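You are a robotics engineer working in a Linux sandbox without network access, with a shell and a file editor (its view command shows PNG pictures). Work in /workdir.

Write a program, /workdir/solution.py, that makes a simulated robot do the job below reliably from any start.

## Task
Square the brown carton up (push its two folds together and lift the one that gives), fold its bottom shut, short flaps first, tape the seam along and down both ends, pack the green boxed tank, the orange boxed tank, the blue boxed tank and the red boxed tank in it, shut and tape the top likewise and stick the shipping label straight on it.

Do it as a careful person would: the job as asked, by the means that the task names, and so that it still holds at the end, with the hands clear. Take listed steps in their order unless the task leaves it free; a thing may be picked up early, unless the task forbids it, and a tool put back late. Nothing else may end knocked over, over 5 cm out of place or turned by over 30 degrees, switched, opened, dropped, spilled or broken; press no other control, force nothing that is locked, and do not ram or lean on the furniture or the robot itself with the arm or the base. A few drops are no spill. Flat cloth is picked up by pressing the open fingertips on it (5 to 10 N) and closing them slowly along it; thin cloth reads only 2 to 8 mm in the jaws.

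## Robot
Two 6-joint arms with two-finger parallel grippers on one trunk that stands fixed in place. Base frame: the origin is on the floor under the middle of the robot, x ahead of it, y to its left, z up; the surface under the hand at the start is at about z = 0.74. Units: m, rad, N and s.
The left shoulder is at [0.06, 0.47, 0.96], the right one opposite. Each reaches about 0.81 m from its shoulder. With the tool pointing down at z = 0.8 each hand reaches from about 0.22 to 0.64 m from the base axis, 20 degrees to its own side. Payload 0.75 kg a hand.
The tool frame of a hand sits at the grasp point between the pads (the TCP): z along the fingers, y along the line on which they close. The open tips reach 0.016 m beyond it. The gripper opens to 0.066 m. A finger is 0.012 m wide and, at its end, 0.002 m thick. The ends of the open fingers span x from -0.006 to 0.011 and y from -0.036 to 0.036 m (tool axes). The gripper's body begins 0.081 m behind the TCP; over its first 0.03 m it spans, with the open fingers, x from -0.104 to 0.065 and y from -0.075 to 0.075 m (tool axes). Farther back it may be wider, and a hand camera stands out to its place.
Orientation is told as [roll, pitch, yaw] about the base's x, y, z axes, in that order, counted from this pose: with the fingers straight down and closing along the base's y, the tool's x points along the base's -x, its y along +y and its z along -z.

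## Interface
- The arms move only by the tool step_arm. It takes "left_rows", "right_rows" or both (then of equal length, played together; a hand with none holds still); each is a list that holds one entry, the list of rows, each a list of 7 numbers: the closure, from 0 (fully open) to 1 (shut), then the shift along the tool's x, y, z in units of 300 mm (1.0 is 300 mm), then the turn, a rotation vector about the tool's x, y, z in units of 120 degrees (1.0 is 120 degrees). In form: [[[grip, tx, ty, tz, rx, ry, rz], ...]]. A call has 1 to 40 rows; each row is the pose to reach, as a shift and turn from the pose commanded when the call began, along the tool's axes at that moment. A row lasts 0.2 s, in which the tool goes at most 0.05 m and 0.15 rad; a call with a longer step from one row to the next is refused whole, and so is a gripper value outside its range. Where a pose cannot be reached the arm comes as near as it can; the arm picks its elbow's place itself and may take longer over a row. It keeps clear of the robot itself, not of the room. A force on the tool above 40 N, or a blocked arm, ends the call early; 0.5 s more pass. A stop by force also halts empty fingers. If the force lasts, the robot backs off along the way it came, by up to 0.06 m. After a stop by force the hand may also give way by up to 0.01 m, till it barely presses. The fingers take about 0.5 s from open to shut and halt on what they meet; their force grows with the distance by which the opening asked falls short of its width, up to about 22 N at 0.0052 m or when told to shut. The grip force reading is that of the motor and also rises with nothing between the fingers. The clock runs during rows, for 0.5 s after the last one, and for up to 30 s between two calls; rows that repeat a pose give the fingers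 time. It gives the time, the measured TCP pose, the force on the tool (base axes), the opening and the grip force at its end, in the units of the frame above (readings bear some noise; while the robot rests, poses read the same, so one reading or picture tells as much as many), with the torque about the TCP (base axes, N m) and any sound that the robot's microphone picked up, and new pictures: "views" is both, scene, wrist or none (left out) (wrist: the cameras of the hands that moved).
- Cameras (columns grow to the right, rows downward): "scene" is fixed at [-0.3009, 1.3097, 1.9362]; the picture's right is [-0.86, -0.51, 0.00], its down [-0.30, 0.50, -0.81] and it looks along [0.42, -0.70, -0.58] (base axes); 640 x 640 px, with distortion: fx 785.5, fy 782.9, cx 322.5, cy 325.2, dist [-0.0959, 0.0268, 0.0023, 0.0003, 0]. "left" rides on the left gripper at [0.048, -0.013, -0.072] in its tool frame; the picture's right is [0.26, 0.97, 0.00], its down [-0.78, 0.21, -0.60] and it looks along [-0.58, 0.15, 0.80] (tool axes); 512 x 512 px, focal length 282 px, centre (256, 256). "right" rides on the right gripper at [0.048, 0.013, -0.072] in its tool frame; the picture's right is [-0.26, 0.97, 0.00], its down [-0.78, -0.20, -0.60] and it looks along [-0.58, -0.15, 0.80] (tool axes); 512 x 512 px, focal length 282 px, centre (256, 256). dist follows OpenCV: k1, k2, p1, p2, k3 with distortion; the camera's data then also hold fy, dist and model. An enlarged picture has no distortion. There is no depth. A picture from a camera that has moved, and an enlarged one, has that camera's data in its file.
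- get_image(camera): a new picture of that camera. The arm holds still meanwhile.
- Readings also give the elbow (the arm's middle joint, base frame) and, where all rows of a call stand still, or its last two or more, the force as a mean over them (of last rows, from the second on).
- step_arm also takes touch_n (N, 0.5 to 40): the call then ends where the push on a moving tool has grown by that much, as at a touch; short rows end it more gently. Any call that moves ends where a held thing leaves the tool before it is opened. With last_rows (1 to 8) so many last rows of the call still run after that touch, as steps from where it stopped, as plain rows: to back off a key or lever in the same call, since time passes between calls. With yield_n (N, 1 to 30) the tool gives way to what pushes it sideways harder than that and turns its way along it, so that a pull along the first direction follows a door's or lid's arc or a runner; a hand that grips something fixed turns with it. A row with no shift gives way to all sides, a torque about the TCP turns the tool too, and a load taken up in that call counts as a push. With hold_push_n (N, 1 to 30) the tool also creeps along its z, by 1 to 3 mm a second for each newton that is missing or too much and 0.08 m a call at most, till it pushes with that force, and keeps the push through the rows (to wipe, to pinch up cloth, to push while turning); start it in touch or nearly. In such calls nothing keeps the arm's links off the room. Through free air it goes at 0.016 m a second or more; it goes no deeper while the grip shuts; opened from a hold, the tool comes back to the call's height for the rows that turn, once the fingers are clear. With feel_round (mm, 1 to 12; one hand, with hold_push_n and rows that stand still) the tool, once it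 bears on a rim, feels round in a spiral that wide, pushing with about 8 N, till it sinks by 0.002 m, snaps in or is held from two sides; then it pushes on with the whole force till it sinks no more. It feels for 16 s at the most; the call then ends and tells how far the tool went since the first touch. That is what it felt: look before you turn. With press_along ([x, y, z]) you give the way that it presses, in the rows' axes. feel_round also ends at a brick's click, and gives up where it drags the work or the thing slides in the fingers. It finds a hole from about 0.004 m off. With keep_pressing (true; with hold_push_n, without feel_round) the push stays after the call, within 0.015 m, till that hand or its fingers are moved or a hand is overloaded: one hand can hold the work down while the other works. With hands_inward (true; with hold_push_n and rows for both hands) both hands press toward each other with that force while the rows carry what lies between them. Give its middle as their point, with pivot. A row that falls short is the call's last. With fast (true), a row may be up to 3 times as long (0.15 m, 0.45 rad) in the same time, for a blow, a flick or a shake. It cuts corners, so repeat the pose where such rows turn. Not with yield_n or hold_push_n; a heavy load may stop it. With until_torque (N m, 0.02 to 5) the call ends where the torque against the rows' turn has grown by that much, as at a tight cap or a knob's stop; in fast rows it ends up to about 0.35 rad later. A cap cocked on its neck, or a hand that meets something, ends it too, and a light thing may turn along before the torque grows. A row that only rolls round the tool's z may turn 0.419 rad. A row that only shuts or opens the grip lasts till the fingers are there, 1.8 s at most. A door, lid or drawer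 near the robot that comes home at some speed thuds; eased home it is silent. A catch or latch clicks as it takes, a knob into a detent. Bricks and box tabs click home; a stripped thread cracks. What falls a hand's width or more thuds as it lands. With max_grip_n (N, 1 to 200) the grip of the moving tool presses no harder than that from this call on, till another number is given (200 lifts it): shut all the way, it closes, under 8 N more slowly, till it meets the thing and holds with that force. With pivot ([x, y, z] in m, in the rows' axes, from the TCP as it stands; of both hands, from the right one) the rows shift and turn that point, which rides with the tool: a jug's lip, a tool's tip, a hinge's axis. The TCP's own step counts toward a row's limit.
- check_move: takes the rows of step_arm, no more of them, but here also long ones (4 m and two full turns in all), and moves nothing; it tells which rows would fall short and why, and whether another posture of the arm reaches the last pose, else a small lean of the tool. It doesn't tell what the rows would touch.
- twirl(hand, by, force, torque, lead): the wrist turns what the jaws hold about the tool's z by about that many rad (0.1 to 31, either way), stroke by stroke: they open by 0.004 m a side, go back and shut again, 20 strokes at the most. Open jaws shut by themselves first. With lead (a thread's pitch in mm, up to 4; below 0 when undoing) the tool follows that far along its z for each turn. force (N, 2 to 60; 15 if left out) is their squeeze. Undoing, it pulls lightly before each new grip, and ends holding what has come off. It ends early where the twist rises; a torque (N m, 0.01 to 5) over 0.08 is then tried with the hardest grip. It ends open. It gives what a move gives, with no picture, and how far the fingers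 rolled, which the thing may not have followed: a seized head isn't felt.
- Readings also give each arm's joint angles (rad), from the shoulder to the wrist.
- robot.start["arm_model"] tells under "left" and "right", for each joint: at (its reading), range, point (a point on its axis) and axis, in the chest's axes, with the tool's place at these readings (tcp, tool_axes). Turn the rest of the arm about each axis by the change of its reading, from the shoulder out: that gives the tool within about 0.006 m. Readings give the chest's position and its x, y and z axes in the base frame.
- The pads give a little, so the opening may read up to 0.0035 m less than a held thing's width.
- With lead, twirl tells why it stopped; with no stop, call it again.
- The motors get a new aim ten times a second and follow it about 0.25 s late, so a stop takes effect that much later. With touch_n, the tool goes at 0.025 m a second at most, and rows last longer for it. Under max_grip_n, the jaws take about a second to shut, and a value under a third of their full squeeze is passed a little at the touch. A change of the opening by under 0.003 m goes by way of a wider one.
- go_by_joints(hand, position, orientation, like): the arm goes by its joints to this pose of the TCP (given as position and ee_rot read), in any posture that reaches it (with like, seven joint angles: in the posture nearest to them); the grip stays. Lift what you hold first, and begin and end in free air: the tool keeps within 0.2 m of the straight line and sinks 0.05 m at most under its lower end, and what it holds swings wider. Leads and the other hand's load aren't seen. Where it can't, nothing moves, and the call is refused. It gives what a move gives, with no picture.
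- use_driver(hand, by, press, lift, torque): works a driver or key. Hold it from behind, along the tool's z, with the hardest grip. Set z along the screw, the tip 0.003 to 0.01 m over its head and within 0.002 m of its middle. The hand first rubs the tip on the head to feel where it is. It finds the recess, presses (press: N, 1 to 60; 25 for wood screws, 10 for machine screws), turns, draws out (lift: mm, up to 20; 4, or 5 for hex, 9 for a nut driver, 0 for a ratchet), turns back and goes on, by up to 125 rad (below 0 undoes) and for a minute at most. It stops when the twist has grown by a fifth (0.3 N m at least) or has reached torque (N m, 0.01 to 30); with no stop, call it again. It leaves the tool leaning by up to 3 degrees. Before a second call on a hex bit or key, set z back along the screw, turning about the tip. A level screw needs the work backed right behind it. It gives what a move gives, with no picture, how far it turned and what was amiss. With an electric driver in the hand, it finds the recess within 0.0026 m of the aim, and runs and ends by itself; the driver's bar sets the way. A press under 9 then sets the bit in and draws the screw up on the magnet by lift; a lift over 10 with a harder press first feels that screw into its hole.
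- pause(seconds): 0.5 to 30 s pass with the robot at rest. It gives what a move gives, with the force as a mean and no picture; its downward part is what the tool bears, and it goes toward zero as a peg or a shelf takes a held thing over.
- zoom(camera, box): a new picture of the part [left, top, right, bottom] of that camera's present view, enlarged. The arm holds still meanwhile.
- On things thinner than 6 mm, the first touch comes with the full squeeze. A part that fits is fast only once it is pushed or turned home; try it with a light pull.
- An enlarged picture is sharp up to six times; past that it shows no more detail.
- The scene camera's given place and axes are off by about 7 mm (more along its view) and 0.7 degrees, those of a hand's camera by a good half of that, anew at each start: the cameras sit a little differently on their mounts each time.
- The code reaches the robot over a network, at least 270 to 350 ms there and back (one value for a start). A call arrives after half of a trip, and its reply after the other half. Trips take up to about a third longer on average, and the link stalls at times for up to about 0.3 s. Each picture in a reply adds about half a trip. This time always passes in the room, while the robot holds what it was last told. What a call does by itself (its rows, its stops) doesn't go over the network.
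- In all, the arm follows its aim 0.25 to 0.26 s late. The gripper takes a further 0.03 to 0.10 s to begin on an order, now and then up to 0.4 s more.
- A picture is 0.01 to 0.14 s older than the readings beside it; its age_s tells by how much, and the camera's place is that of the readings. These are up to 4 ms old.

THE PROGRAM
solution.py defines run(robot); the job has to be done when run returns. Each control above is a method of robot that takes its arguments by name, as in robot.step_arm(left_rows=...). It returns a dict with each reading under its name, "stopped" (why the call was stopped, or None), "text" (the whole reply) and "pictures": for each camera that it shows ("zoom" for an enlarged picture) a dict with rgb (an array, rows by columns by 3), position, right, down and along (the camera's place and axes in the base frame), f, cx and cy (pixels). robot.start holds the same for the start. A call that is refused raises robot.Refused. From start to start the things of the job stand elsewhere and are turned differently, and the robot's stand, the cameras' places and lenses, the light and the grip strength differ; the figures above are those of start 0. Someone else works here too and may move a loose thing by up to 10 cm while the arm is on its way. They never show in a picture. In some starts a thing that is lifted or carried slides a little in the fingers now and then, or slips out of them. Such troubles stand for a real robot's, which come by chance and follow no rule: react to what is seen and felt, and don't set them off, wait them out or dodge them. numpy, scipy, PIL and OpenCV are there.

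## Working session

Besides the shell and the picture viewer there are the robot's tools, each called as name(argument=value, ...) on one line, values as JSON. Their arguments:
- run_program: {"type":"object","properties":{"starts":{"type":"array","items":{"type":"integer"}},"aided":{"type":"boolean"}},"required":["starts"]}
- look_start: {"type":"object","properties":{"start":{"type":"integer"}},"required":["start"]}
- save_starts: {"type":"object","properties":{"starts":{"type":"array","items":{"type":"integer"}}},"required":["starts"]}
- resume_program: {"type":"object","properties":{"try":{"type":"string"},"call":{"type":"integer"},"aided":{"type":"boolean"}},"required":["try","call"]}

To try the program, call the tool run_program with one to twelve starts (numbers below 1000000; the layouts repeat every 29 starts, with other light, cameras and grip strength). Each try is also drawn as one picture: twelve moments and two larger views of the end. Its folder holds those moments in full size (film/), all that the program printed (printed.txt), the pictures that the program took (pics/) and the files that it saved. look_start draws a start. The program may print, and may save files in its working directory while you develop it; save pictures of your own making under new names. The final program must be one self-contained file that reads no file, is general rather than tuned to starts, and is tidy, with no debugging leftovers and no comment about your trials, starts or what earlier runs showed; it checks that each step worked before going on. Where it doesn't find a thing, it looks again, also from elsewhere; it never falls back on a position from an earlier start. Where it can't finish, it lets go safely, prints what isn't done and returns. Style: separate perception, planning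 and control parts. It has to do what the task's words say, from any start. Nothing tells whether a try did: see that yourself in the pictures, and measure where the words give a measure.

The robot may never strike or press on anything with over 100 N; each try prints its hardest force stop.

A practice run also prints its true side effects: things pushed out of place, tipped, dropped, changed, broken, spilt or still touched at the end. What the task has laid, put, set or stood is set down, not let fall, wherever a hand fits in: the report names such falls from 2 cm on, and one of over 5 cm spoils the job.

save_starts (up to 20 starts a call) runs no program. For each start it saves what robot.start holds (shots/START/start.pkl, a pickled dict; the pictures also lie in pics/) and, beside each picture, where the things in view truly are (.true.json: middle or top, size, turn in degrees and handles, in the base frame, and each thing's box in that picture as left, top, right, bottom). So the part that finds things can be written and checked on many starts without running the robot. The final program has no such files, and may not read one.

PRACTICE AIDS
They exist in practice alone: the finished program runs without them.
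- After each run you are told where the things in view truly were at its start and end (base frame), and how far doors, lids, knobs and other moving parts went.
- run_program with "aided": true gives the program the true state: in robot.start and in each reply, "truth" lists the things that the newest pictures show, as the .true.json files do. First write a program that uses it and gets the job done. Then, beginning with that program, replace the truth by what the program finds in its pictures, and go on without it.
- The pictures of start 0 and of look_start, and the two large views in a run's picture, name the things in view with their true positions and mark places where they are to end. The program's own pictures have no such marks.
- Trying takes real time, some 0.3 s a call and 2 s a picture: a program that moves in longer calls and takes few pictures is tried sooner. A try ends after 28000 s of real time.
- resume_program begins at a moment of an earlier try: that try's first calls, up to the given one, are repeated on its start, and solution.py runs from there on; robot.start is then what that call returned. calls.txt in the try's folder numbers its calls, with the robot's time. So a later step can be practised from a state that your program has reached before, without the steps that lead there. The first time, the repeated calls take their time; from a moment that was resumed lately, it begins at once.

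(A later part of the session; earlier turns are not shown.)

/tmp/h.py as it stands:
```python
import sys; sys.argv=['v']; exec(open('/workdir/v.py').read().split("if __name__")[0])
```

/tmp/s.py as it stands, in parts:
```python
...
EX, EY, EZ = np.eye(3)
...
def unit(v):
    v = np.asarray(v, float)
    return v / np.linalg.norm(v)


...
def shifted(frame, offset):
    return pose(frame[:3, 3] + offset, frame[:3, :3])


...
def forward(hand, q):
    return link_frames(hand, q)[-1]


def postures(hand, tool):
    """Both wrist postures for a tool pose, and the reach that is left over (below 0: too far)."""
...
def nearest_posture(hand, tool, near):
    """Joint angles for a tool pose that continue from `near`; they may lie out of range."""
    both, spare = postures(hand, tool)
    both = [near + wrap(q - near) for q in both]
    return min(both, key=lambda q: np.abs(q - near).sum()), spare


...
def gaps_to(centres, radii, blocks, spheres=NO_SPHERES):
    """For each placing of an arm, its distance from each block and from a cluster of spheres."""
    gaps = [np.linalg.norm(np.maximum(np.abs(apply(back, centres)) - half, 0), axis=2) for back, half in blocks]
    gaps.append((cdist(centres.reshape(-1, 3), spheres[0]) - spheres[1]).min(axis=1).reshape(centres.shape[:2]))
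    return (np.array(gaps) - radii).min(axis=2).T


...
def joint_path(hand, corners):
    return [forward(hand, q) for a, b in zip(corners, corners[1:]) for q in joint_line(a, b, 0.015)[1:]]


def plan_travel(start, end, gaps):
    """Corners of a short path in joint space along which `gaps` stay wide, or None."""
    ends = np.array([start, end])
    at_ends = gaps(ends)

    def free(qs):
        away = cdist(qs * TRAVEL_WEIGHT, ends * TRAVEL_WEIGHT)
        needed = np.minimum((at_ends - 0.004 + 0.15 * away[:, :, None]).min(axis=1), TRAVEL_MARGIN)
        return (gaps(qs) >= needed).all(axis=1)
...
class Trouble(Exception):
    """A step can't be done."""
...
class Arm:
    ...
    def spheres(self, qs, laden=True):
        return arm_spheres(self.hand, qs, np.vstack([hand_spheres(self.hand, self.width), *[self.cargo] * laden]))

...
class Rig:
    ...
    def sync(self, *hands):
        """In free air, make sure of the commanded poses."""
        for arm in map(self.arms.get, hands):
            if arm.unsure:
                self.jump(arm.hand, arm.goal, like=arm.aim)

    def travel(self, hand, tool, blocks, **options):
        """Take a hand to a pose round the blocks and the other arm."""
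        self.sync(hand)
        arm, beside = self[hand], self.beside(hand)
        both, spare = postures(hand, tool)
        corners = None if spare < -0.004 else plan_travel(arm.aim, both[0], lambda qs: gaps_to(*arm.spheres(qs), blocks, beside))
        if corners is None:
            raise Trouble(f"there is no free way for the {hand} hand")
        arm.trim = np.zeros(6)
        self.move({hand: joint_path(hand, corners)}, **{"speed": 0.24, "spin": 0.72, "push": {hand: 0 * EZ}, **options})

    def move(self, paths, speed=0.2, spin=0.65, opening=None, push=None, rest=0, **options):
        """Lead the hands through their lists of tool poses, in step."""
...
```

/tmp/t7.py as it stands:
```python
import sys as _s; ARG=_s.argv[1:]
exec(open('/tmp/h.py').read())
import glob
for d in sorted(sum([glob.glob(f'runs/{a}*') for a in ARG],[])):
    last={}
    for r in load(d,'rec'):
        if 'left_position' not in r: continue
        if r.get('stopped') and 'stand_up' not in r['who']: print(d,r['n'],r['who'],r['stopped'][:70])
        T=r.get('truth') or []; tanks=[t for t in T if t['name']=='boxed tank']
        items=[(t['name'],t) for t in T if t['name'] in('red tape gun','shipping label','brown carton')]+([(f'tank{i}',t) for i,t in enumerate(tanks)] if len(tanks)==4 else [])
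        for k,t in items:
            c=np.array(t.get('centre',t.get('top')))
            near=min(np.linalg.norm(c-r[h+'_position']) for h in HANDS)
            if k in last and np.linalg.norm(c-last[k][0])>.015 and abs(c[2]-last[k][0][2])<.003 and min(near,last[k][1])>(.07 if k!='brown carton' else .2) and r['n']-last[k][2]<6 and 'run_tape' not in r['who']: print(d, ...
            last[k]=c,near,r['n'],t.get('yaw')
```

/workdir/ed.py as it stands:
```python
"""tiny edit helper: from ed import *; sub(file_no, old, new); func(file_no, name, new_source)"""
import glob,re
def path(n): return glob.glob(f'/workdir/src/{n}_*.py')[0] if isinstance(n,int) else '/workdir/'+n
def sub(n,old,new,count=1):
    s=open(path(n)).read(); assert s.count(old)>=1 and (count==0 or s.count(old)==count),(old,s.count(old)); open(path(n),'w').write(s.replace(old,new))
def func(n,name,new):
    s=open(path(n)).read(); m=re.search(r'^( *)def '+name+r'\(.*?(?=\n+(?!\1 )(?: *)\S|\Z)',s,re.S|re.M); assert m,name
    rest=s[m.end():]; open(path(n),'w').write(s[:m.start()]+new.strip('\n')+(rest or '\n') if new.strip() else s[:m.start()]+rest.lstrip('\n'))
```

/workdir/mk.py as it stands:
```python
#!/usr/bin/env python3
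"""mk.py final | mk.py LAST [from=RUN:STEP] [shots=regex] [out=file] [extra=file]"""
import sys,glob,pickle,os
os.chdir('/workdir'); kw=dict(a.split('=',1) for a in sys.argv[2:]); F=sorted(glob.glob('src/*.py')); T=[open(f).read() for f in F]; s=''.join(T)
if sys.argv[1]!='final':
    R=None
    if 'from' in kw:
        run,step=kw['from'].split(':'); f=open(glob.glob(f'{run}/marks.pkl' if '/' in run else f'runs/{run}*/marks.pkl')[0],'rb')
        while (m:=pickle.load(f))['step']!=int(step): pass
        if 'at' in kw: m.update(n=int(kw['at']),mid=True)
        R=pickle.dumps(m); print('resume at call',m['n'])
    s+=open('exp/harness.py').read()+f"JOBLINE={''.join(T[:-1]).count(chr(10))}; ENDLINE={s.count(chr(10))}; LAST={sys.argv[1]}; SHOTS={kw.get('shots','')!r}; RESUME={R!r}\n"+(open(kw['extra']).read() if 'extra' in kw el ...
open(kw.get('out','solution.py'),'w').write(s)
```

```bash
cd /workdir && PYTHONPATH=. python3 - <<'E'
from ed import *
sub(6,'''        """Take a hand to a pose round the blocks and the other arm."""
        self.sync(hand)
        arm, beside = self[hand], self.beside(hand)
        both, spare = postures(hand, tool)
        corners = None if spare < -0.004 else plan_travel(arm.aim, both[0], lambda qs: gaps_to(*arm.spheres(qs), blocks, beside))
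        if corners is None:
            raise Trouble(f"there is no free way for the {hand} hand")
        arm.trim = np.zeros(6)
        self.move({hand: joint_path(hand, corners)}, **{"speed": 0.24, "spin": 0.72, "push": {hand: 0 * EZ}, **options})
''','''        """Take a hand to a pose round the blocks and the other arm; where it is cramped, it first backs out."""
        self.sync(hand)
        arm, beside = self[hand], self.beside(hand)
        (end, _), spare = postures(hand, tool)
        for back in (0, 0.05, 0.11):
            corners = plan_travel(backed_off(hand, arm.aim, back), backed_off(hand, end, back),
                                  lambda qs: gaps_to(*arm.spheres(qs), blocks, beside))
            if corners is not None and spare > -0.004:
                break
        else:
            raise Trouble(f"there is no free way for the {hand} hand")
        arm.trim, options = np.zeros(6), {"speed": 0.24, "spin": 0.72, "push": {hand: 0 * EZ}, **options}
        self.move({hand: joint_path(hand, [arm.aim, *corners, end])}, **options)
''')
sub(4,'''def plan_travel(start''','''def backed_off(hand, q, distance):
    """The joint angles with the hand drawn back and up."""
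    tool = forward(hand, q)
    return nearest_posture(hand, shifted(tool, distance * unit(EZ - tool[:3, 2])), q)[0]


def plan_travel(start''')
E
./mk.py 6 from=/tmp/L18:6 out=/tmp/s.py; ./loc.py 18 d=b | cut -c1-900 | head -20; sed -n 120,205p src/1_geometry.py
```

```text
resume at call 286
STEP 6 call 286 644s | seen 647s [414 -14] 179 [2 -34 0 -33 0 90 90 90 90] | seen 672s [407 -65] 137 [2 -21 0 -33 0 90 90 90 90] | seen 699s [408 -63] 137 [2 -21 90 -32 92 90 90 90 90] | STEP 7 call 329 752s
TIGHT 256l.q2=6
CONTACTS carton~tank.green@643.5-751.5 carton~tank.orange@643.5-751.5 carton~tank.blue@643.5-751.5 carton~tank.red@643.5-751.5 carton.back-top~left.bracket@655.3-663.6
MOVED carton 83 gun 6 green 304 orange 267 blue 227 red 312
sim 752s wall 20s
# ======================================================================

HANDS = ("left", "right")
OTHER = {"left": "right", "right": "left"}
SIDE = {"left": 1, "right": -1}
SHOULDER = {"left": np.array([0.06, 0.47, 0.96]), "right": np.array([0.06, -0.47, 0.96])}
UPPER_ARM, ELBOW_BEND, FOREARM, HAND_LENGTH = 0.30585, 0.19596, 0.3, 0.1997
JOINT_LOW = np.array([-3.054, -1.815, 0.2, -3.054, -1.832, -3.054])
JOINT_HIGH = np.array([3.054, 1.221, 3.106, 3.054, 2.199, 3.054])
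JOINT_SIGN = {"left": np.array([-1, 1, 1, -1, 1, -1]), "right": np.ones(6)}
JOINT_AXIS = (EZ, EY, EY, EZ, EY, EZ)
LINK = (np.zeros(3), UPPER_ARM * np.array([np.sin(ELBOW_BEND), 0, np.cos(ELBOW_BEND)]),
        FOREARM * EZ, np.zeros(3), np.zeros(3), HAND_LENGTH * EZ)
CAMERA_MOUNT = {"left": pose([0.0485, -0.013, -0.0725], turn([-0.5437, -0.418, 1.265])),
                "right": pose([0.0482, 0.013, -0.072], turn([-0.4476, -0.5825, 1.76]))}
FULL_OPENING = 0.066
TIP = np.array([0.003, 0, 0.016])          # between the fingertips, in the tool frame
TIP_EDGE = np.array([0.005, 0, 0])         # from there to their edge on the camera's side


def tip_at(place, rotation, edge=0):
    """The tool pose that has the fingertips, or their edge on one side, at a place."""
    return pose(np.asarray(place) - rotation @ (TIP + edge * TIP_EDGE), rotation)


def joints_from_reading(hand, angles):
    return np.delete(np.asarray(angles, float), 2) * JOINT_SIGN[hand]


def joints_to_reading(hand, q):
    return np.insert(q * JOINT_SIGN[hand], 2, 0.0).tolist()


def link_frames(hand, q):
    """Frames of the six links, each at its joint, and that of the tool."""
    position, rotation, frames = SHOULDER[hand], np.eye(3), []
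    for angle, axis, link in zip(q, JOINT_AXIS, LINK):
        rotation = rotation @ turn(axis * angle)
        frames.append(pose(position, rotation))
        position = position + rotation @ link
    return frames + [pose(position, rotation)]


def forward(hand, q):
    return link_frames(hand, q)[-1]


def postures(hand, tool):
    """Both wrist postures for a tool pose, and the reach that is left over (below 0: too far)."""
    wrist = tool[:3, 3] - HAND_LENGTH * tool[:3, 2] - SHOULDER[hand]
    distance = np.linalg.norm(wrist)
    bend = np.arccos(np.clip((distance ** 2 - UPPER_ARM ** 2 - FOREARM ** 2) / (2 * UPPER_ARM * FOREARM), -1, 1))
    lean = np.arctan2(np.hypot(wrist[0], wrist[1]), wrist[2])
    lean -= np.arctan2(FOREARM * np.sin(bend), UPPER_ARM + FOREARM * np.cos(bend))
    arm = [np.arctan2(wrist[1], wrist[0]), lean - ELBOW_BEND, bend + ELBOW_BEND]
    r = (turn(EZ * arm[0]) @ turn(EY * (arm[1] + arm[2]))).T @ tool[:3, :3]
    roll, pitch, spin = np.arctan2(r[1, 2], r[0, 2]), np.arccos(np.clip(r[2, 2], -1, 1)), np.arctan2(r[2, 1], -r[2, 0])
    both = [np.array(arm + [roll, pitch, spin]), np.array(arm + [wrap(roll + np.pi), -pitch, wrap(spin + np.pi)])]
    return both, UPPER_ARM + FOREARM - distance


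def nearest_posture(hand, tool, near):
    """Joint angles for a tool pose that continue from `near`; they may lie out of range."""
    both, spare = postures(hand, tool)
    both = [near + wrap(q - near) for q in both]
    return min(both, key=lambda q: np.abs(q - near).sum()), spare


def joint_room(q):
    return min((q - JOINT_LOW).min(), (JOINT_HIGH - q).min())


def follow(hand, q, tools):
    """Joint angles along a path of tool poses from q on, and the least room (rad) that they leave."""
    trail, room = [], np.inf
    for a, b in zip(tools[:1] + tools, tools):
        count = int(max(np.divide(apart(a, b), (0.04, 0.2)))) + 1
        for k in range(count):
            after, spare = nearest_posture(hand, blend(a, b, (k + 1) / count), q)
            room = min(room, joint_room(after), 10 * spare, 0.9 - np.abs(after - q).max())
            q = after
            trail.append(q)
    return trail, room


TOOL_DOWN = np.diag([-1.0, 1.0, -1.0])
```

```bash
cd /workdir && ./lint.py; ./mk.py 8; cp -r src old/src_061
```

```text
unused: set()
search unused {'merit'}
2100 lines; longest 149 ; over 140: 4
```

run_program(starts=[18,30,31,32,34,35,36,37,38,39,40,45], aided=true)

```text
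start 18: the program ran to its end; ended at 1353 s after 559 calls; force stops 0; side effects: none; picture: runs/061_start18/film.png
truly, at the start (base frame, m): brown carton middle [0.413, -0.104, 0.742], turned -71.0 degrees; boxed tank middle [0.314, 0.117, 0.761], turned 139.0 degrees; brown carton inside top [0.371, -0.118, 0.823], turned -71.0 degrees; boxed tank middle [0.35, 0.261, 0.761], turned -52.0 degrees; boxed tank middle [0.487, 0.116, 0.761], turned 8.0 degrees; boxed tank middle [0.5, 0.227, 0.761], turned -97.0 degrees; shipping label middle [0.54, -0.617, 0.815], turned -83.0 degrees; brown carton back bottom flap middle [0.38, -0.285, 0.751], turned to 0.0 degrees (shut 90.0, open 0.0); brown carton back wall middle [0.466, -0.254, 0.751], turned to 178.0 degrees (shut 90.0, open 0.0); brown carton front bottom flap middle [0.327, -0.134, 0.742], turned to 0.0 degrees (shut 90.0, open 0.0); brown carton back top flap middle [0.552, -0.224, 0.751], turned to 0.0 degrees (shut 90.0, open 0.0); brown carton left bottom flap middle [0.315, -0.09, 0.748], turned to 0.0 degrees (shut 90.0, open 0.0); brown carton left wall middle [0.398, -0.061, 0.748], turned to 2.0 degrees (shut 90.0, open 0.0); red tape gun middle [0.453, -0.442, 0.769], turned -5.0 degrees; brown carton front top flap middle [0.499, -0.073, 0.742], turned to 0.0 degrees (shut 90.0, open 0.0); brown carton left top flap middle [0.48, -0.032, 0.748], turned to 0.0 degrees (shut 90.0, open 0.0)
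truly, at the end (base frame, m): brown carton middle [0.348, -0.135, 0.792], turned 138.0 degrees; shipping label middle [0.393, -0.114, 0.845], turned 48.0 degrees; brown carton right top flap middle [0.337, -0.014, 0.839], turned to 89.9 degrees (shut 90.0, open 0.0); brown carton back top flap middle [0.425, -0.04, 0.843], turned to 90.1 degrees (shut 90.0, open 0.0); brown carton front top flap middle [0.375, -0.105, 0.843], turned to 90.2 degrees (shut 90.0, open 0.0); brown carton left top flap middle [0.463, -0.131, 0.839], turned to 89.9 degrees (shut 90.0, open 0.0); brown carton right wall middle [0.305, 0.012, 0.792], turned to 87.6 degrees (shut 90.0, open 0.0); brown carton back wall middle [0.452, -0.009, 0.792], turned to 92.4 degrees (shut 90.0, open 0.0); brown carton left wall middle [0.495, -0.157, 0.792], turned to 87.6 degrees (shut 90.0, open 0.0); red tape gun middle [0.454, -0.447, 0.769], turned -12.0 degrees; leaflet middle [0.682, 0.09, 0.873], turned -89.0 degrees
truly, parts that move: brown carton back bottom flap turns from 90 (shut) to 0 (open) degrees: 0 at the start, -0.1 to 90.3 on the way, 90 at the end; brown carton back wall turns from 90 (shut) to 0 (open) degrees: 178 at the start, 45 to 178 on the way, 92.4 at the end; brown carton front bottom flap turns from 90 (shut) to 0 (open) degrees: 0 at the start, -1.5 to 90.3 on the way, 90 at the end; brown carton back top flap turns from 90 (shut) to 0 (open) degrees: 0 at the start, -33.3 to 90.3 on the way, 90.1 at the end; brown carton left bottom flap turns from 90 (shut) to 0 (open) degrees: 0 at the start, -0.2 to 127.1 on the way, 89.7 at the end; brown carton left wall turns from 90 (shut) to 0 (open) degrees: 2 at the start, 2 to 135 on the way, 87.6 at the end; brown carton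 front top flap turns from 90 (shut) to 0 (open) degrees: 0 at the start, -34.9 to 90.3 on the way, 90.2 at the end; brown carton left top flap turns from 90 (shut) to 0 (open) degrees: 0 at the start, 0 to 123.4 on the way, 89.9 at the end

start 30: the simulator could not run this start; take another

start 31: the simulator could not run this start; take another

start 32: the program ran to its end; ended at 1248 s after 550 calls; force stops 0; side effects: none; picture: runs/061_start32/film.png
truly, at the start (base frame, m): brown carton middle [0.441, 0.073, 0.742], turned -78.0 degrees; boxed tank middle [0.407, 0.259, 0.761], turned 3.0 degrees; brown carton inside top [0.398, 0.064, 0.823], turned -78.0 degrees; boxed tank middle [0.392, 0.397, 0.761], turned -83.0 degrees; boxed tank middle [0.561, 0.28, 0.761], turned 2.0 degrees; boxed tank middle [0.502, 0.407, 0.761], turned -58.0 degrees; shipping label middle [0.721, -0.443, 0.815], turned -100.0 degrees; brown carton back bottom flap middle [0.385, -0.102, 0.751], turned to 0.0 degrees (shut 90.0, open 0.0); brown carton back wall middle [0.474, -0.083, 0.751], turned to 178.0 degrees (shut 90.0, open 0.0); brown carton front bottom flap middle [0.352, 0.054, 0.742], turned to 0.0 degrees (shut 90.0, open 0.0); brown carton left bottom flap middle [0.346, 0.099, 0.748], turned to 0.0 degrees (shut 90.0, open 0.0); brown carton left wall middle [0.432, 0.117, 0.748], turned to 2.0 degrees (shut 90.0, open 0.0); brown carton left top flap middle [0.517, 0.136, 0.748], turned to 0.0 degrees (shut 90.0, open 0.0); brown carton back top flap middle [0.564, -0.064, 0.751], turned to 0.0 degrees (shut 90.0, open 0.0); brown carton front top flap middle [0.531, 0.092, 0.742], turned to 0.0 degrees (shut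 90.0, open 0.0); red tape gun middle [0.517, -0.274, 0.769], turned -3.0 degrees
truly, at the end (base frame, m): brown carton middle [0.347, -0.101, 0.792], turned 137.0 degrees; shipping label middle [0.388, -0.081, 0.845], turned 46.0 degrees; brown carton right top flap middle [0.34, 0.021, 0.839], turned to 89.8 degrees (shut 90.0, open 0.0); brown carton front top flap middle [0.375, -0.072, 0.843], turned to 90.1 degrees (shut 90.0, open 0.0); brown carton back top flap middle [0.427, -0.008, 0.843], turned to 90.1 degrees (shut 90.0, open 0.0); brown carton left top flap middle [0.463, -0.1, 0.839], turned to 89.8 degrees (shut 90.0, open 0.0); brown carton right wall middle [0.309, 0.048, 0.792], turned to 87.6 degrees (shut 90.0, open 0.0); brown carton back wall middle [0.455, 0.022, 0.792], turned to 92.4 degrees (shut 90.0, open 0.0); brown carton left wall middle [0.494, -0.127, 0.792], turned to 87.6 degrees (shut 90.0, open 0.0); red tape gun middle [0.516, -0.276, 0.769], turned -4.0 degrees
truly, parts that move: brown carton back bottom flap turns from 90 (shut) to 0 (open) degrees: 0 at the start, 0 to 90.3 on the way, 90 at the end; brown carton back wall turns from 90 (shut) to 0 (open) degrees: 178 at the start, 45 to 178 on the way, 92.4 at the end; brown carton front bottom flap turns from 90 (shut) to 0 (open) degrees: 0 at the start, -1.5 to 90.3 on the way, 90 at the end; brown carton left bottom flap turns from 90 (shut) to 0 (open) degrees: 0 at the start, 0 to 127 on the way, 89.7 at the end; brown carton left wall turns from 90 (shut) to 0 (open) degrees: 2 at the start, 2 to 135 on the way, 87.6 at the end; brown carton left top flap turns from 90 (shut) to 0 (open) degrees: 0 at the start, -0.1 to 124.3 on the way, 89.8 at the end; brown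 carton back top flap turns from 90 (shut) to 0 (open) degrees: 0 at the start, -33.6 to 90.3 on the way, 90.1 at the end; brown carton front top flap turns from 90 (shut) to 0 (open) degrees: 0 at the start, -33.7 to 90.3 on the way, 90.1 at the end

start 34: the program ran to its end; ended at 1219 s after 512 calls; force stops 0; side effects: none; picture: runs/061_start34/film.png
truly, at the start (base frame, m): brown carton middle [0.362, 0.092, 0.742], turned -88.0 degrees; boxed tank middle [0.36, 0.294, 0.761], turned -15.0 degrees; brown carton inside top [0.317, 0.09, 0.823], turned -88.0 degrees; boxed tank middle [0.354, 0.436, 0.761], turned 13.0 degrees; boxed tank middle [0.508, 0.273, 0.761], turned -9.0 degrees; boxed tank middle [0.491, 0.422, 0.761], turned 113.0 degrees; shipping label middle [0.473, -0.457, 0.815], turned -103.0 degrees; brown carton back bottom flap middle [0.277, -0.071, 0.751], turned to 0.0 degrees (shut 90.0, open 0.0); brown carton back wall middle [0.369, -0.067, 0.751], turned to 178.0 degrees (shut 90.0, open 0.0); brown carton front bottom flap middle [0.271, 0.088, 0.742], turned to 0.0 degrees (shut 90.0, open 0.0); brown carton left wall middle [0.36, 0.137, 0.748], turned to 2.0 degrees (shut 90.0, open 0.0); brown carton left top flap middle [0.447, 0.141, 0.748], turned to 0.0 degrees (shut 90.0, open 0.0); brown carton left bottom flap middle [0.273, 0.134, 0.748], turned to 0.0 degrees (shut 90.0, open 0.0); brown carton back top flap middle [0.46, -0.064, 0.751], turned to 0.0 degrees (shut 90.0, open 0.0); brown carton front top flap middle [0.453, 0.096, 0.742], turned to 0.0 degrees (shut 90.0, open 0.0); leaflet middle [0.684, 0.26, 0.873], turned -90.0 degrees
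truly, at the end (base frame, m): brown carton middle [0.35, -0.133, 0.792], turned 137.0 degrees; shipping label middle [0.391, -0.112, 0.845], turned 47.0 degrees; brown carton right top flap middle [0.34, -0.011, 0.839], turned to 89.9 degrees (shut 90.0, open 0.0); brown carton front top flap middle [0.377, -0.103, 0.843], turned to 90.1 degrees (shut 90.0, open 0.0); brown carton back top flap middle [0.428, -0.038, 0.843], turned to 90.1 degrees (shut 90.0, open 0.0); brown carton right wall middle [0.309, 0.015, 0.792], turned to 87.6 degrees (shut 90.0, open 0.0); brown carton left top flap middle [0.465, -0.13, 0.839], turned to 89.9 degrees (shut 90.0, open 0.0); brown carton back wall middle [0.456, -0.008, 0.792], turned to 92.4 degrees (shut 90.0, open 0.0); brown carton left wall middle [0.496, -0.156, 0.792], turned to 87.6 degrees (shut 90.0, open 0.0); red tape gun middle [0.51, -0.311, 0.769], turned -4.0 degrees; label feeder middle [0.498, -0.463, 0.777], turned -103.0 degrees
truly, parts that move: brown carton back bottom flap turns from 90 (shut) to 0 (open) degrees: 0 at the start, 0 to 90.3 on the way, 90 at the end; brown carton back wall turns from 90 (shut) to 0 (open) degrees: 178 at the start, 45 to 178 on the way, 92.4 at the end; brown carton front bottom flap turns from 90 (shut) to 0 (open) degrees: 0 at the start, -1.3 to 90.3 on the way, 90 at the end; brown carton left wall turns from 90 (shut) to 0 (open) degrees: 2 at the start, 2 to 135 on the way, 87.6 at the end; brown carton left top flap turns from 90 (shut) to 0 (open) degrees: 0 at the start, 0 to 125 on the way, 89.9 at the end; brown carton left bottom flap turns from 90 (shut) to 0 (open) degrees: 0 at the start, -0.3 to 124.8 on the way, 89.7 at the end; brown carton back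 top flap turns from 90 (shut) to 0 (open) degrees: 0 at the start, -32.2 to 90.3 on the way, 90.1 at the end; brown carton front top flap turns from 90 (shut) to 0 (open) degrees: 0 at the start, -32.3 to 90.3 on the way, 90.1 at the end

start 35: the program ran to its end; ended at 1272 s after 544 calls; force stops 0; side effects: none; picture: runs/061_start35/film.png
truly, at the start (base frame, m): brown carton middle [0.49, 0.07, 0.742], turned -90.0 degrees; boxed tank middle [0.374, 0.346, 0.761], turned -15.0 degrees; brown carton inside top [0.445, 0.07, 0.823], turned -90.0 degrees; boxed tank middle [0.493, 0.45, 0.761], turned -168.0 degrees; boxed tank middle [0.52, 0.259, 0.761], turned -34.0 degrees; boxed tank middle [0.547, 0.37, 0.761], turned 2.0 degrees; shipping label middle [0.605, -0.45, 0.815], turned -90.0 degrees; brown carton back bottom flap middle [0.399, -0.09, 0.751], turned to 0.0 degrees (shut 90.0, open 0.0); brown carton back wall middle [0.49, -0.09, 0.751], turned to 178.0 degrees (shut 90.0, open 0.0); brown carton front bottom flap middle [0.399, 0.07, 0.742], turned to 0.0 degrees (shut 90.0, open 0.0); brown carton left bottom flap middle [0.403, 0.115, 0.748], turned to 0.0 degrees (shut 90.0, open 0.0); brown carton left wall middle [0.49, 0.115, 0.748], turned to 2.0 degrees (shut 90.0, open 0.0); brown carton back top flap middle [0.581, -0.09, 0.751], turned to 0.0 degrees (shut 90.0, open 0.0); brown carton front top flap middle [0.581, 0.07, 0.742], turned to 0.0 degrees (shut 90.0, open 0.0); brown carton left top flap middle [0.577, 0.115, 0.748], turned to 0.0 degrees (shut 90.0, open 0.0); red tape gun middle [0.509, -0.316, 0.769], turned 2.0 degrees
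truly, at the end (base frame, m): brown carton middle [0.357, -0.132, 0.792], turned 137.0 degrees; shipping label middle [0.399, -0.113, 0.845], turned 46.0 degrees; brown carton right top flap middle [0.35, -0.01, 0.839], turned to 89.9 degrees (shut 90.0, open 0.0); brown carton front top flap middle [0.385, -0.103, 0.843], turned to 90.2 degrees (shut 90.0, open 0.0); brown carton back top flap middle [0.437, -0.038, 0.843], turned to 90.1 degrees (shut 90.0, open 0.0); brown carton right wall middle [0.319, 0.017, 0.792], turned to 87.6 degrees (shut 90.0, open 0.0); brown carton left top flap middle [0.473, -0.131, 0.839], turned to 89.9 degrees (shut 90.0, open 0.0); brown carton back wall middle [0.465, -0.009, 0.792], turned to 92.4 degrees (shut 90.0, open 0.0); brown carton left wall middle [0.504, -0.158, 0.792], turned to 87.6 degrees (shut 90.0, open 0.0); red tape gun middle [0.511, -0.317, 0.769], turned -4.0 degrees
truly, parts that move: brown carton back bottom flap turns from 90 (shut) to 0 (open) degrees: 0 at the start, 0 to 90.3 on the way, 90 at the end; brown carton back wall turns from 90 (shut) to 0 (open) degrees: 178 at the start, 45 to 178 on the way, 92.4 at the end; brown carton front bottom flap turns from 90 (shut) to 0 (open) degrees: 0 at the start, -1.5 to 90.3 on the way, 90 at the end; brown carton left bottom flap turns from 90 (shut) to 0 (open) degrees: 0 at the start, -0.2 to 125.9 on the way, 89.7 at the end; brown carton left wall turns from 90 (shut) to 0 (open) degrees: 2 at the start, 2 to 135 on the way, 87.6 at the end; brown carton back top flap turns from 90 (shut) to 0 (open) degrees: 0 at the start, -32.7 to 90.3 on the way, 90.1 at the end; brown carton front top flap turns from 90 (shut) to 0 (open) degrees: 0 at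 the start, -32.7 to 90.3 on the way, 90.2 at the end; brown carton left top flap turns from 90 (shut) to 0 (open) degrees: 0 at the start, 0 to 125.1 on the way, 89.9 at the end

start 36: the program ran to its end; ended at 1337 s after 579 calls; force stops 0; side effects: none; picture: runs/061_start36/film.png
truly, at the start (base frame, m): brown carton middle [0.44, 0.07, 0.742], turned -90.0 degrees; boxed tank middle [0.35, 0.275, 0.761], turned 3.0 degrees; brown carton inside top [0.395, 0.07, 0.823], turned -90.0 degrees; boxed tank middle [0.305, 0.422, 0.761], turned 118.0 degrees; boxed tank middle [0.497, 0.275, 0.761], turned -3.0 degrees; boxed tank middle [0.497, 0.37, 0.761], turned 2.0 degrees; shipping label middle [0.555, -0.45, 0.815], turned -90.0 degrees; brown carton back bottom flap middle [0.349, -0.09, 0.751], turned to 0.0 degrees (shut 90.0, open 0.0); brown carton back wall middle [0.44, -0.09, 0.751], turned to 178.0 degrees (shut 90.0, open 0.0); brown carton front bottom flap middle [0.349, 0.07, 0.742], turned to 0.0 degrees (shut 90.0, open 0.0); brown carton left bottom flap middle [0.353, 0.115, 0.748], turned to 0.0 degrees (shut 90.0, open 0.0); leaflet middle [0.684, 0.26, 0.873], turned -90.0 degrees; brown carton left wall middle [0.44, 0.115, 0.748], turned to 2.0 degrees (shut 90.0, open 0.0); brown carton back top flap middle [0.531, -0.09, 0.751], turned to 0.0 degrees (shut 90.0, open 0.0); brown carton front top flap middle [0.531, 0.07, 0.742], turned to 0.0 degrees (shut 90.0, open 0.0); brown carton left top flap middle [0.527, 0.115, 0.748], turned to 0.0 degrees (shut 90.0, open 0.0)
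truly, at the end (base frame, m): brown carton middle [0.352, -0.129, 0.792], turned 137.0 degrees; shipping label middle [0.395, -0.109, 0.845], turned 46.0 degrees; brown carton right top flap middle [0.344, -0.007, 0.839], turned to 89.9 degrees (shut 90.0, open 0.0); brown carton back top flap middle [0.432, -0.035, 0.843], turned to 90.0 degrees (shut 90.0, open 0.0); brown carton front top flap middle [0.38, -0.1, 0.843], turned to 90.1 degrees (shut 90.0, open 0.0); brown carton left top flap middle [0.468, -0.127, 0.839], turned to 89.9 degrees (shut 90.0, open 0.0); brown carton right wall middle [0.313, 0.019, 0.792], turned to 87.6 degrees (shut 90.0, open 0.0); brown carton back wall middle [0.459, -0.005, 0.792], turned to 92.4 degrees (shut 90.0, open 0.0); brown carton left wall middle [0.499, -0.154, 0.792], turned to 87.6 degrees (shut 90.0, open 0.0); red tape gun middle [0.466, -0.323, 0.769], turned 1.0 degrees
truly, parts that move: brown carton back bottom flap turns from 90 (shut) to 0 (open) degrees: 0 at the start, 0 to 90.3 on the way, 90 at the end; brown carton back wall turns from 90 (shut) to 0 (open) degrees: 178 at the start, 45 to 178 on the way, 92.4 at the end; brown carton front bottom flap turns from 90 (shut) to 0 (open) degrees: 0 at the start, -1.3 to 90.3 on the way, 90 at the end; brown carton left bottom flap turns from 90 (shut) to 0 (open) degrees: 0 at the start, 0 to 127.4 on the way, 89.7 at the end; brown carton left wall turns from 90 (shut) to 0 (open) degrees: 2 at the start, 2 to 135 on the way, 87.6 at the end; brown carton back top flap turns from 90 (shut) to 0 (open) degrees: 0 at the start, -34.4 to 90.3 on the way, 90 at the end; brown carton front top flap turns from 90 (shut) to 0 (open) degrees: 0 at the start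, -33.8 to 90.3 on the way, 90.1 at the end; brown carton left top flap turns from 90 (shut) to 0 (open) degrees: 0 at the start, 0 to 125.5 on the way, 89.9 at the end
Setback: the carton isn't to be seen.

start 37: the program ran to its end; ended at 1308 s after 545 calls; force stops 0; side effects: none; picture: runs/061_start37/film.png
truly, at the start (base frame, m): brown carton middle [0.447, 0.01, 0.742], turned -87.0 degrees; boxed tank middle [0.431, 0.225, 0.761], turned 111.0 degrees; brown carton inside top [0.402, 0.007, 0.823], turned -87.0 degrees; boxed tank middle [0.407, 0.37, 0.761], turned 93.0 degrees; boxed tank middle [0.564, 0.234, 0.761], turned 20.0 degrees; boxed tank middle [0.511, 0.363, 0.761], turned -92.0 degrees; shipping label middle [0.677, -0.507, 0.815], turned -104.0 degrees; brown carton left bottom flap middle [0.357, 0.05, 0.748], turned to 0.0 degrees (shut 90.0, open 0.0); brown carton left wall middle [0.444, 0.055, 0.748], turned to 2.0 degrees (shut 90.0, open 0.0); brown carton back bottom flap middle [0.364, -0.155, 0.751], turned to 0.0 degrees (shut 90.0, open 0.0); brown carton front bottom flap middle [0.355, 0.004, 0.742], turned to 0.0 degrees (shut 90.0, open 0.0); brown carton left top flap middle [0.531, 0.059, 0.748], turned to 0.0 degrees (shut 90.0, open 0.0); brown carton back wall middle [0.455, -0.15, 0.751], turned to 178.0 degrees (shut 90.0, open 0.0); brown carton front top flap middle [0.538, 0.015, 0.742], turned to 0.0 degrees (shut 90.0, open 0.0); brown carton back top flap middle [0.547, -0.145, 0.751], turned to 0.0 degrees (shut 90.0, open 0.0)
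truly, at the end (base frame, m): brown carton middle [0.371, -0.126, 0.792], turned 136.0 degrees; shipping label middle [0.418, -0.108, 0.845], turned 46.0 degrees; brown carton right top flap middle [0.364, -0.004, 0.839], turned to 89.9 degrees (shut 90.0, open 0.0); brown carton front top flap middle [0.399, -0.097, 0.843], turned to 90.1 degrees (shut 90.0, open 0.0); brown carton back top flap middle [0.451, -0.033, 0.843], turned to 90.1 degrees (shut 90.0, open 0.0); brown carton left top flap middle [0.486, -0.125, 0.839], turned to 89.9 degrees (shut 90.0, open 0.0); brown carton right wall middle [0.333, 0.023, 0.792], turned to 87.6 degrees (shut 90.0, open 0.0); brown carton back wall middle [0.479, -0.003, 0.792], turned to 92.4 degrees (shut 90.0, open 0.0); brown carton left wall middle [0.517, -0.152, 0.792], turned to 87.6 degrees (shut 90.0, open 0.0)
truly, parts that move: brown carton left bottom flap turns from 90 (shut) to 0 (open) degrees: 0 at the start, -0.9 to 126.2 on the way, 89.7 at the end; brown carton left wall turns from 90 (shut) to 0 (open) degrees: 2 at the start, 2 to 135 on the way, 87.6 at the end; brown carton back bottom flap turns from 90 (shut) to 0 (open) degrees: 0 at the start, 0 to 90.3 on the way, 90 at the end; brown carton front bottom flap turns from 90 (shut) to 0 (open) degrees: 0 at the start, -1.5 to 90.3 on the way, 90 at the end; brown carton left top flap turns from 90 (shut) to 0 (open) degrees: 0 at the start, -0.1 to 123.5 on the way, 89.9 at the end; brown carton back wall turns from 90 (shut) to 0 (open) degrees: 178 at the start, 45 to 178 on the way, 92.4 at the end; brown carton front top flap turns from 90 (shut) to 0 (open) degrees: 0 at the start, -32.6 to 90.3 on the way, 90.1 at the end; brown carton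 back top flap turns from 90 (shut) to 0 (open) degrees: 0 at the start, -33.5 to 90.3 on the way, 90.1 at the end
Setback: stopped in row 12 (right hand): the arm was blocked (hand on something outside); the commanded pose is now the measured one.

start 38: the simulator could not run this start; take another

start 39: the program ran to its end; ended at 1250 s after 556 calls; force stops 0; side effects: none; picture: runs/061_start39/film.png
truly, at the start (base frame, m): brown carton middle [0.444, -0.12, 0.742], turned -80.0 degrees; boxed tank middle [0.363, 0.107, 0.761], turned 116.0 degrees; brown carton inside top [0.4, -0.128, 0.823], turned -80.0 degrees; boxed tank middle [0.339, 0.251, 0.761], turned 113.0 degrees; boxed tank middle [0.51, 0.085, 0.761], turned -20.0 degrees; boxed tank middle [0.501, 0.21, 0.761], turned -116.0 degrees; shipping label middle [0.66, -0.533, 0.815], turned -85.0 degrees; brown carton front bottom flap middle [0.354, -0.136, 0.742], turned to 0.0 degrees (shut 90.0, open 0.0); brown carton left bottom flap middle [0.35, -0.091, 0.748], turned to 0.0 degrees (shut 90.0, open 0.0); brown carton left wall middle [0.436, -0.075, 0.748], turned to 2.0 degrees (shut 90.0, open 0.0); brown carton back bottom flap middle [0.381, -0.293, 0.751], turned to 0.0 degrees (shut 90.0, open 0.0); brown carton left top flap middle [0.522, -0.06, 0.748], turned to 0.0 degrees (shut 90.0, open 0.0); brown carton back wall middle [0.471, -0.277, 0.751], turned to 178.0 degrees (shut 90.0, open 0.0); leaflet middle [0.684, 0.11, 0.873], turned -90.0 degrees; brown carton front top flap middle [0.534, -0.104, 0.742], turned to 0.0 degrees (shut 90.0, open 0.0); brown carton back top flap middle [0.561, -0.262, 0.751], turned to 0.0 degrees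 (shut 90.0, open 0.0)
truly, at the end (base frame, m): brown carton middle [0.353, -0.131, 0.792], turned 138.0 degrees; shipping label middle [0.399, -0.11, 0.845], turned 49.0 degrees; brown carton right top flap middle [0.342, -0.009, 0.839], turned to 89.8 degrees (shut 90.0, open 0.0); brown carton back top flap middle [0.431, -0.035, 0.843], turned to 90.1 degrees (shut 90.0, open 0.0); brown carton front top flap middle [0.381, -0.101, 0.843], turned to 90.1 degrees (shut 90.0, open 0.0); brown carton right wall middle [0.311, 0.017, 0.792], turned to 87.6 degrees (shut 90.0, open 0.0); brown carton left top flap middle [0.469, -0.127, 0.839], turned to 89.8 degrees (shut 90.0, open 0.0); brown carton back wall middle [0.458, -0.005, 0.792], turned to 92.4 degrees (shut 90.0, open 0.0); brown carton left wall middle [0.5, -0.153, 0.792], turned to 87.6 degrees (shut 90.0, open 0.0); leaflet middle [0.684, 0.11, 0.873], turned -90.0 degrees; red tape gun middle [0.432, -0.493, 0.769], turned -16.0 degrees
truly, parts that move: brown carton front bottom flap turns from 90 (shut) to 0 (open) degrees: 0 at the start, -1.3 to 90.3 on the way, 90 at the end; brown carton left bottom flap turns from 90 (shut) to 0 (open) degrees: 0 at the start, 0 to 125.9 on the way, 89.7 at the end; brown carton left wall turns from 90 (shut) to 0 (open) degrees: 2 at the start, 2 to 135 on the way, 87.6 at the end; brown carton back bottom flap turns from 90 (shut) to 0 (open) degrees: 0 at the start, -0.1 to 90.3 on the way, 90 at the end; brown carton left top flap turns from 90 (shut) to 0 (open) degrees: 0 at the start, -0.3 to 123.3 on the way, 89.8 at the end; brown carton back wall turns from 90 (shut) to 0 (open) degrees: 178 at the start, 45 to 178 on the way, 92.4 at the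 end; brown carton front top flap turns from 90 (shut) to 0 (open) degrees: 0 at the start, -33.2 to 90.3 on the way, 90.1 at the end; brown carton back top flap turns from 90 (shut) to 0 (open) degrees: 0 at the start, -32.9 to 90.3 on the way, 90.1 at the end

start 40: the program ran to its end; ended at 1251 s after 536 calls; force stops 0; side effects: boxed tank was let fall 3 cm into its place; boxed tank was let fall 3 cm into its place; picture: runs/061_start40/film.png
truly, at the start (base frame, m): brown carton middle [0.44, 0.02, 0.742], turned -90.0 degrees; boxed tank middle [0.35, 0.225, 0.761], turned 3.0 degrees; brown carton inside top [0.395, 0.02, 0.823], turned -90.0 degrees; boxed tank middle [0.344, 0.394, 0.761], turned 19.0 degrees; boxed tank middle [0.457, 0.23, 0.761], turned -84.0 degrees; boxed tank middle [0.524, 0.378, 0.761], turned 100.0 degrees; shipping label middle [0.555, -0.5, 0.815], turned -90.0 degrees; brown carton back bottom flap middle [0.349, -0.14, 0.751], turned to 0.0 degrees (shut 90.0, open 0.0); brown carton back wall middle [0.44, -0.14, 0.751], turned to 178.0 degrees (shut 90.0, open 0.0); brown carton right bottom flap middle [0.353, -0.185, 0.745], turned to -0.0 degrees (shut 90.0, open 0.0); brown carton front bottom flap middle [0.349, 0.02, 0.742], turned to 0.0 degrees (shut 90.0, open 0.0); brown carton left bottom flap middle [0.353, 0.065, 0.748], turned to 0.0 degrees (shut 90.0, open 0.0); brown carton left wall middle [0.44, 0.065, 0.748], turned to 2.0 degrees (shut 90.0, open 0.0); leaflet middle [0.684, 0.21, 0.873], turned -90.0 degrees; brown carton back top flap middle [0.531, -0.14, 0.751], turned to 0.0 degrees (shut 90.0, open 0.0); brown carton front top flap middle [0.531, 0.02, 0.742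], turned to 0.0 degrees (shut 90.0, open 0.0)
truly, at the end (base frame, m): brown carton middle [0.355, -0.125, 0.792], turned 138.0 degrees; shipping label middle [0.4, -0.102, 0.845], turned 48.0 degrees; brown carton right top flap middle [0.344, -0.003, 0.839], turned to 89.8 degrees (shut 90.0, open 0.0); brown carton back top flap middle [0.432, -0.029, 0.843], turned to 90.0 degrees (shut 90.0, open 0.0); brown carton front top flap middle [0.382, -0.094, 0.843], turned to 90.1 degrees (shut 90.0, open 0.0); brown carton right wall middle [0.312, 0.023, 0.792], turned to 87.6 degrees (shut 90.0, open 0.0); brown carton left top flap middle [0.47, -0.12, 0.839], turned to 89.8 degrees (shut 90.0, open 0.0); brown carton back wall middle [0.459, 0.002, 0.792], turned to 92.4 degrees (shut 90.0, open 0.0); brown carton left wall middle [0.502, -0.146, 0.792], turned to 87.6 degrees (shut 90.0, open 0.0); red tape gun middle [0.461, -0.372, 0.769], turned -2.0 degrees
truly, parts that move: brown carton back bottom flap turns from 90 (shut) to 0 (open) degrees: 0 at the start, -0.1 to 90.3 on the way, 90 at the end; brown carton back wall turns from 90 (shut) to 0 (open) degrees: 178 at the start, 45 to 178 on the way, 92.4 at the end; brown carton right bottom flap turns from 90 (shut) to 0 (open) degrees: -0 at the start, -0 to 126.9 on the way, 89.7 at the end; brown carton front bottom flap turns from 90 (shut) to 0 (open) degrees: 0 at the start, -1.5 to 90.3 on the way, 90 at the end; brown carton left bottom flap turns from 90 (shut) to 0 (open) degrees: 0 at the start, 0 to 126.9 on the way, 89.7 at the end; brown carton left wall turns from 90 (shut) to 0 (open) degrees: 2 at the start, 2 to 135 on the way, 87.6 at the end; brown carton back top flap turns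 from 90 (shut) to 0 (open) degrees: 0 at the start, -33.8 to 90.3 on the way, 90 at the end; brown carton front top flap turns from 90 (shut) to 0 (open) degrees: 0 at the start, -34.3 to 90.3 on the way, 90.1 at the end

start 45: the simulator could not run this start; take another
```

```bash
cd /workdir; grep -H -v STEP runs/061*/log.txt | cut -c1-200; ls runs | grep 061; ./v.py calls 061:40 'stow_tank' lkaw | cut -c1-130 | awk '$2>=551' | head -48; python3 /tmp/t7.py 061 | grep -v ' go:' | cut -c1-150
```

```text
runs/061_start36/log.txt:SETBACK 105 the carton isn't to be seen square_up:290 find_carton:81 find:72
runs/061_start37/log.txt:SETBACK 61 stopped in row 12 (right hand): the arm was blocked (hand on something square_up:285 lift_fold:210 push_folds:204
061_start18
061_start30
061_start31
061_start32
061_start34
061_start35
061_start36
061_start37
061_start38
061_start39
061_start40
061_start45
285 552 K-14,-44,202/-5 L-39,-43,208 w49.9  
286 553 K-12,-55,39/1 L-39,-56,41 w49.9  
287 556 K-14,-54,38/1 L-40,-55,40 w49.9  
288 558 K-17,-62,18/1 L-43,-62,19 w49.9  
289 558 K-17,-70,2/1 L-42,-70,3 w49.9  
290 558 K-17,-76,-13/1 L-43,-77,-11 w49.9  
291 562 K-17,-83,-24/1 L-44,-78,-11 w64.0  
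292 563 K-17,-83,-24/1 L-40,-55,35 w64.0  
293 564 K-17,-83,-24/1 L-42,-41,206 w64.0  
306 552 K-17,-83,-24/1 K-16,46,203/7 L-41,40,209 w49.9  
307 553 K-17,-83,-24/1 K-14,56,40/1 L-39,53,41 w49.9  
308 556 K-17,-83,-24/1 K-15,56,41/0 L-40,54,42 w49.9  
309 556 K-17,-83,-24/1 K-15,57,40/0 L-40,54,41 w49.9  
310 558 K-17,-83,-24/1 K-12,69,11/0 L-38,67,12 w49.9  
311 558 K-17,-83,-24/1 K-13,77,-5/0 L-38,74,-4 w49.9  
312 558 K-17,-83,-24/1 K-13,80,-14/1 L-39,78,-12 w49.9  
313 562 K-17,-83,-24/1 K-14,88,-24/6 L-39,81,-16 w64.0  
314 563 K-17,-83,-24/1 K-14,88,-24/6 L-43,57,41 w64.0  
315 564 K-17,-83,-24/1 K-14,88,-24/6 L-41,45,204 w64.0  
326 552 K-17,-83,-24/1 K-14,88,-24/6 K-16,-32,194/1 L-41,-33,201 w49.9  
327 553 K-17,-83,-24/1 K-14,88,-24/6 K-12,-32,31/1 L-39,-33,33 w49.9  
328 556 K-17,-83,-24/1 K-14,88,-24/6 K-12,-30,28/1 L-39,-33,29 w49.9  
329 556 K-17,-83,-24/1 K-14,88,-24/6 K-12,-29,28/0 L-39,-31,29 w49.9  
330 556 K-17,-83,-24/1 K-14,88,-24/6 K-14,-32,28/1 L-41,-33,29 w49.9  
331 558 K-18,-83,-24/1 K-14,88,-24/6 K-16,-32,17/1 L-43,-33,18 w49.9  
332 558 K-18,-82,-24/1 K-14,87,-24/6 K-17,-32,16/1 L-47,-37,18 w49.9  
333 562 K-19,-83,-24/1 K-14,87,-24/6 K-15,-27,6/2 L-44,-32,-1 w61.1  
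334 563 K-19,-83,-24/2 K-14,87,-24/6 K-17,-26,-25/4 L-46,-32,21 w58.2 stopped in row 4 (left hand): the held thing left  
335 563 K-19,-83,-24/2 K-14,87,-24/6 K-17,-26,-25/4 L-41,-28,20 w58.2  
336 564 K-19,-83,-24/2 K-14,87,-24/6 K-17,-26,-25/4 L-42,-33,187 w58.2  
350 552 K-19,-83,-24/2 K-14,87,-24/6 K-17,-26,-25/4 K-16,34,194/-1 L-42,35,202 w49.9  
351 553 K-19,-83,-24/2 K-14,87,-24/6 K-17,-26,-25/4 K-12,31,29/-1 L-39,31,32 w49.9  
352 556 K-19,-83,-24/2 K-14,87,-24/6 K-17,-26,-25/4 K-13,32,28/-1 L-39,31,31 w49.9  
353 558 K-18,-83,-24/2 K-14,87,-24/6 K-17,-26,-26/4 K-15,32,17/-1 L-43,30,21 w49.9  
354 562 K-18,-83,-24/2 K-15,89,-24/4 K-17,-26,-25/4 K-20,34,-25/5 L-40,32,10 w57.9  
355 563 K-18,-83,-24/2 K-15,89,-24/4 K-17,-26,-25/4 K-20,34,-25/5 L-41,32,28 w57.9  
356 564 K-18,-83,-24/2 K-15,89,-24/4 K-17,-26,-25/4 K-20,34,-25/5 L-44,34,199 w57.9  
runs/061_start34 281 take_tank:498 tank1 354,436,761 -> 352,410,761 12.0 13.0
runs/061_start34 283 take_tank:498 tank1 352,410,761 -> 349,374,761 11.0 12.0
runs/061_start34 343 stow_tank:564 stopped in row 1 (left hand): the held thing left the tool; the comman
runs/061_start37 61 push_folds:204 stopped in row 12 (right hand): the arm was blocked (hand on something
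runs/061_start40 334 stow_tank:563 stopped in row 4 (left hand): the held thing left the tool; the comman
```

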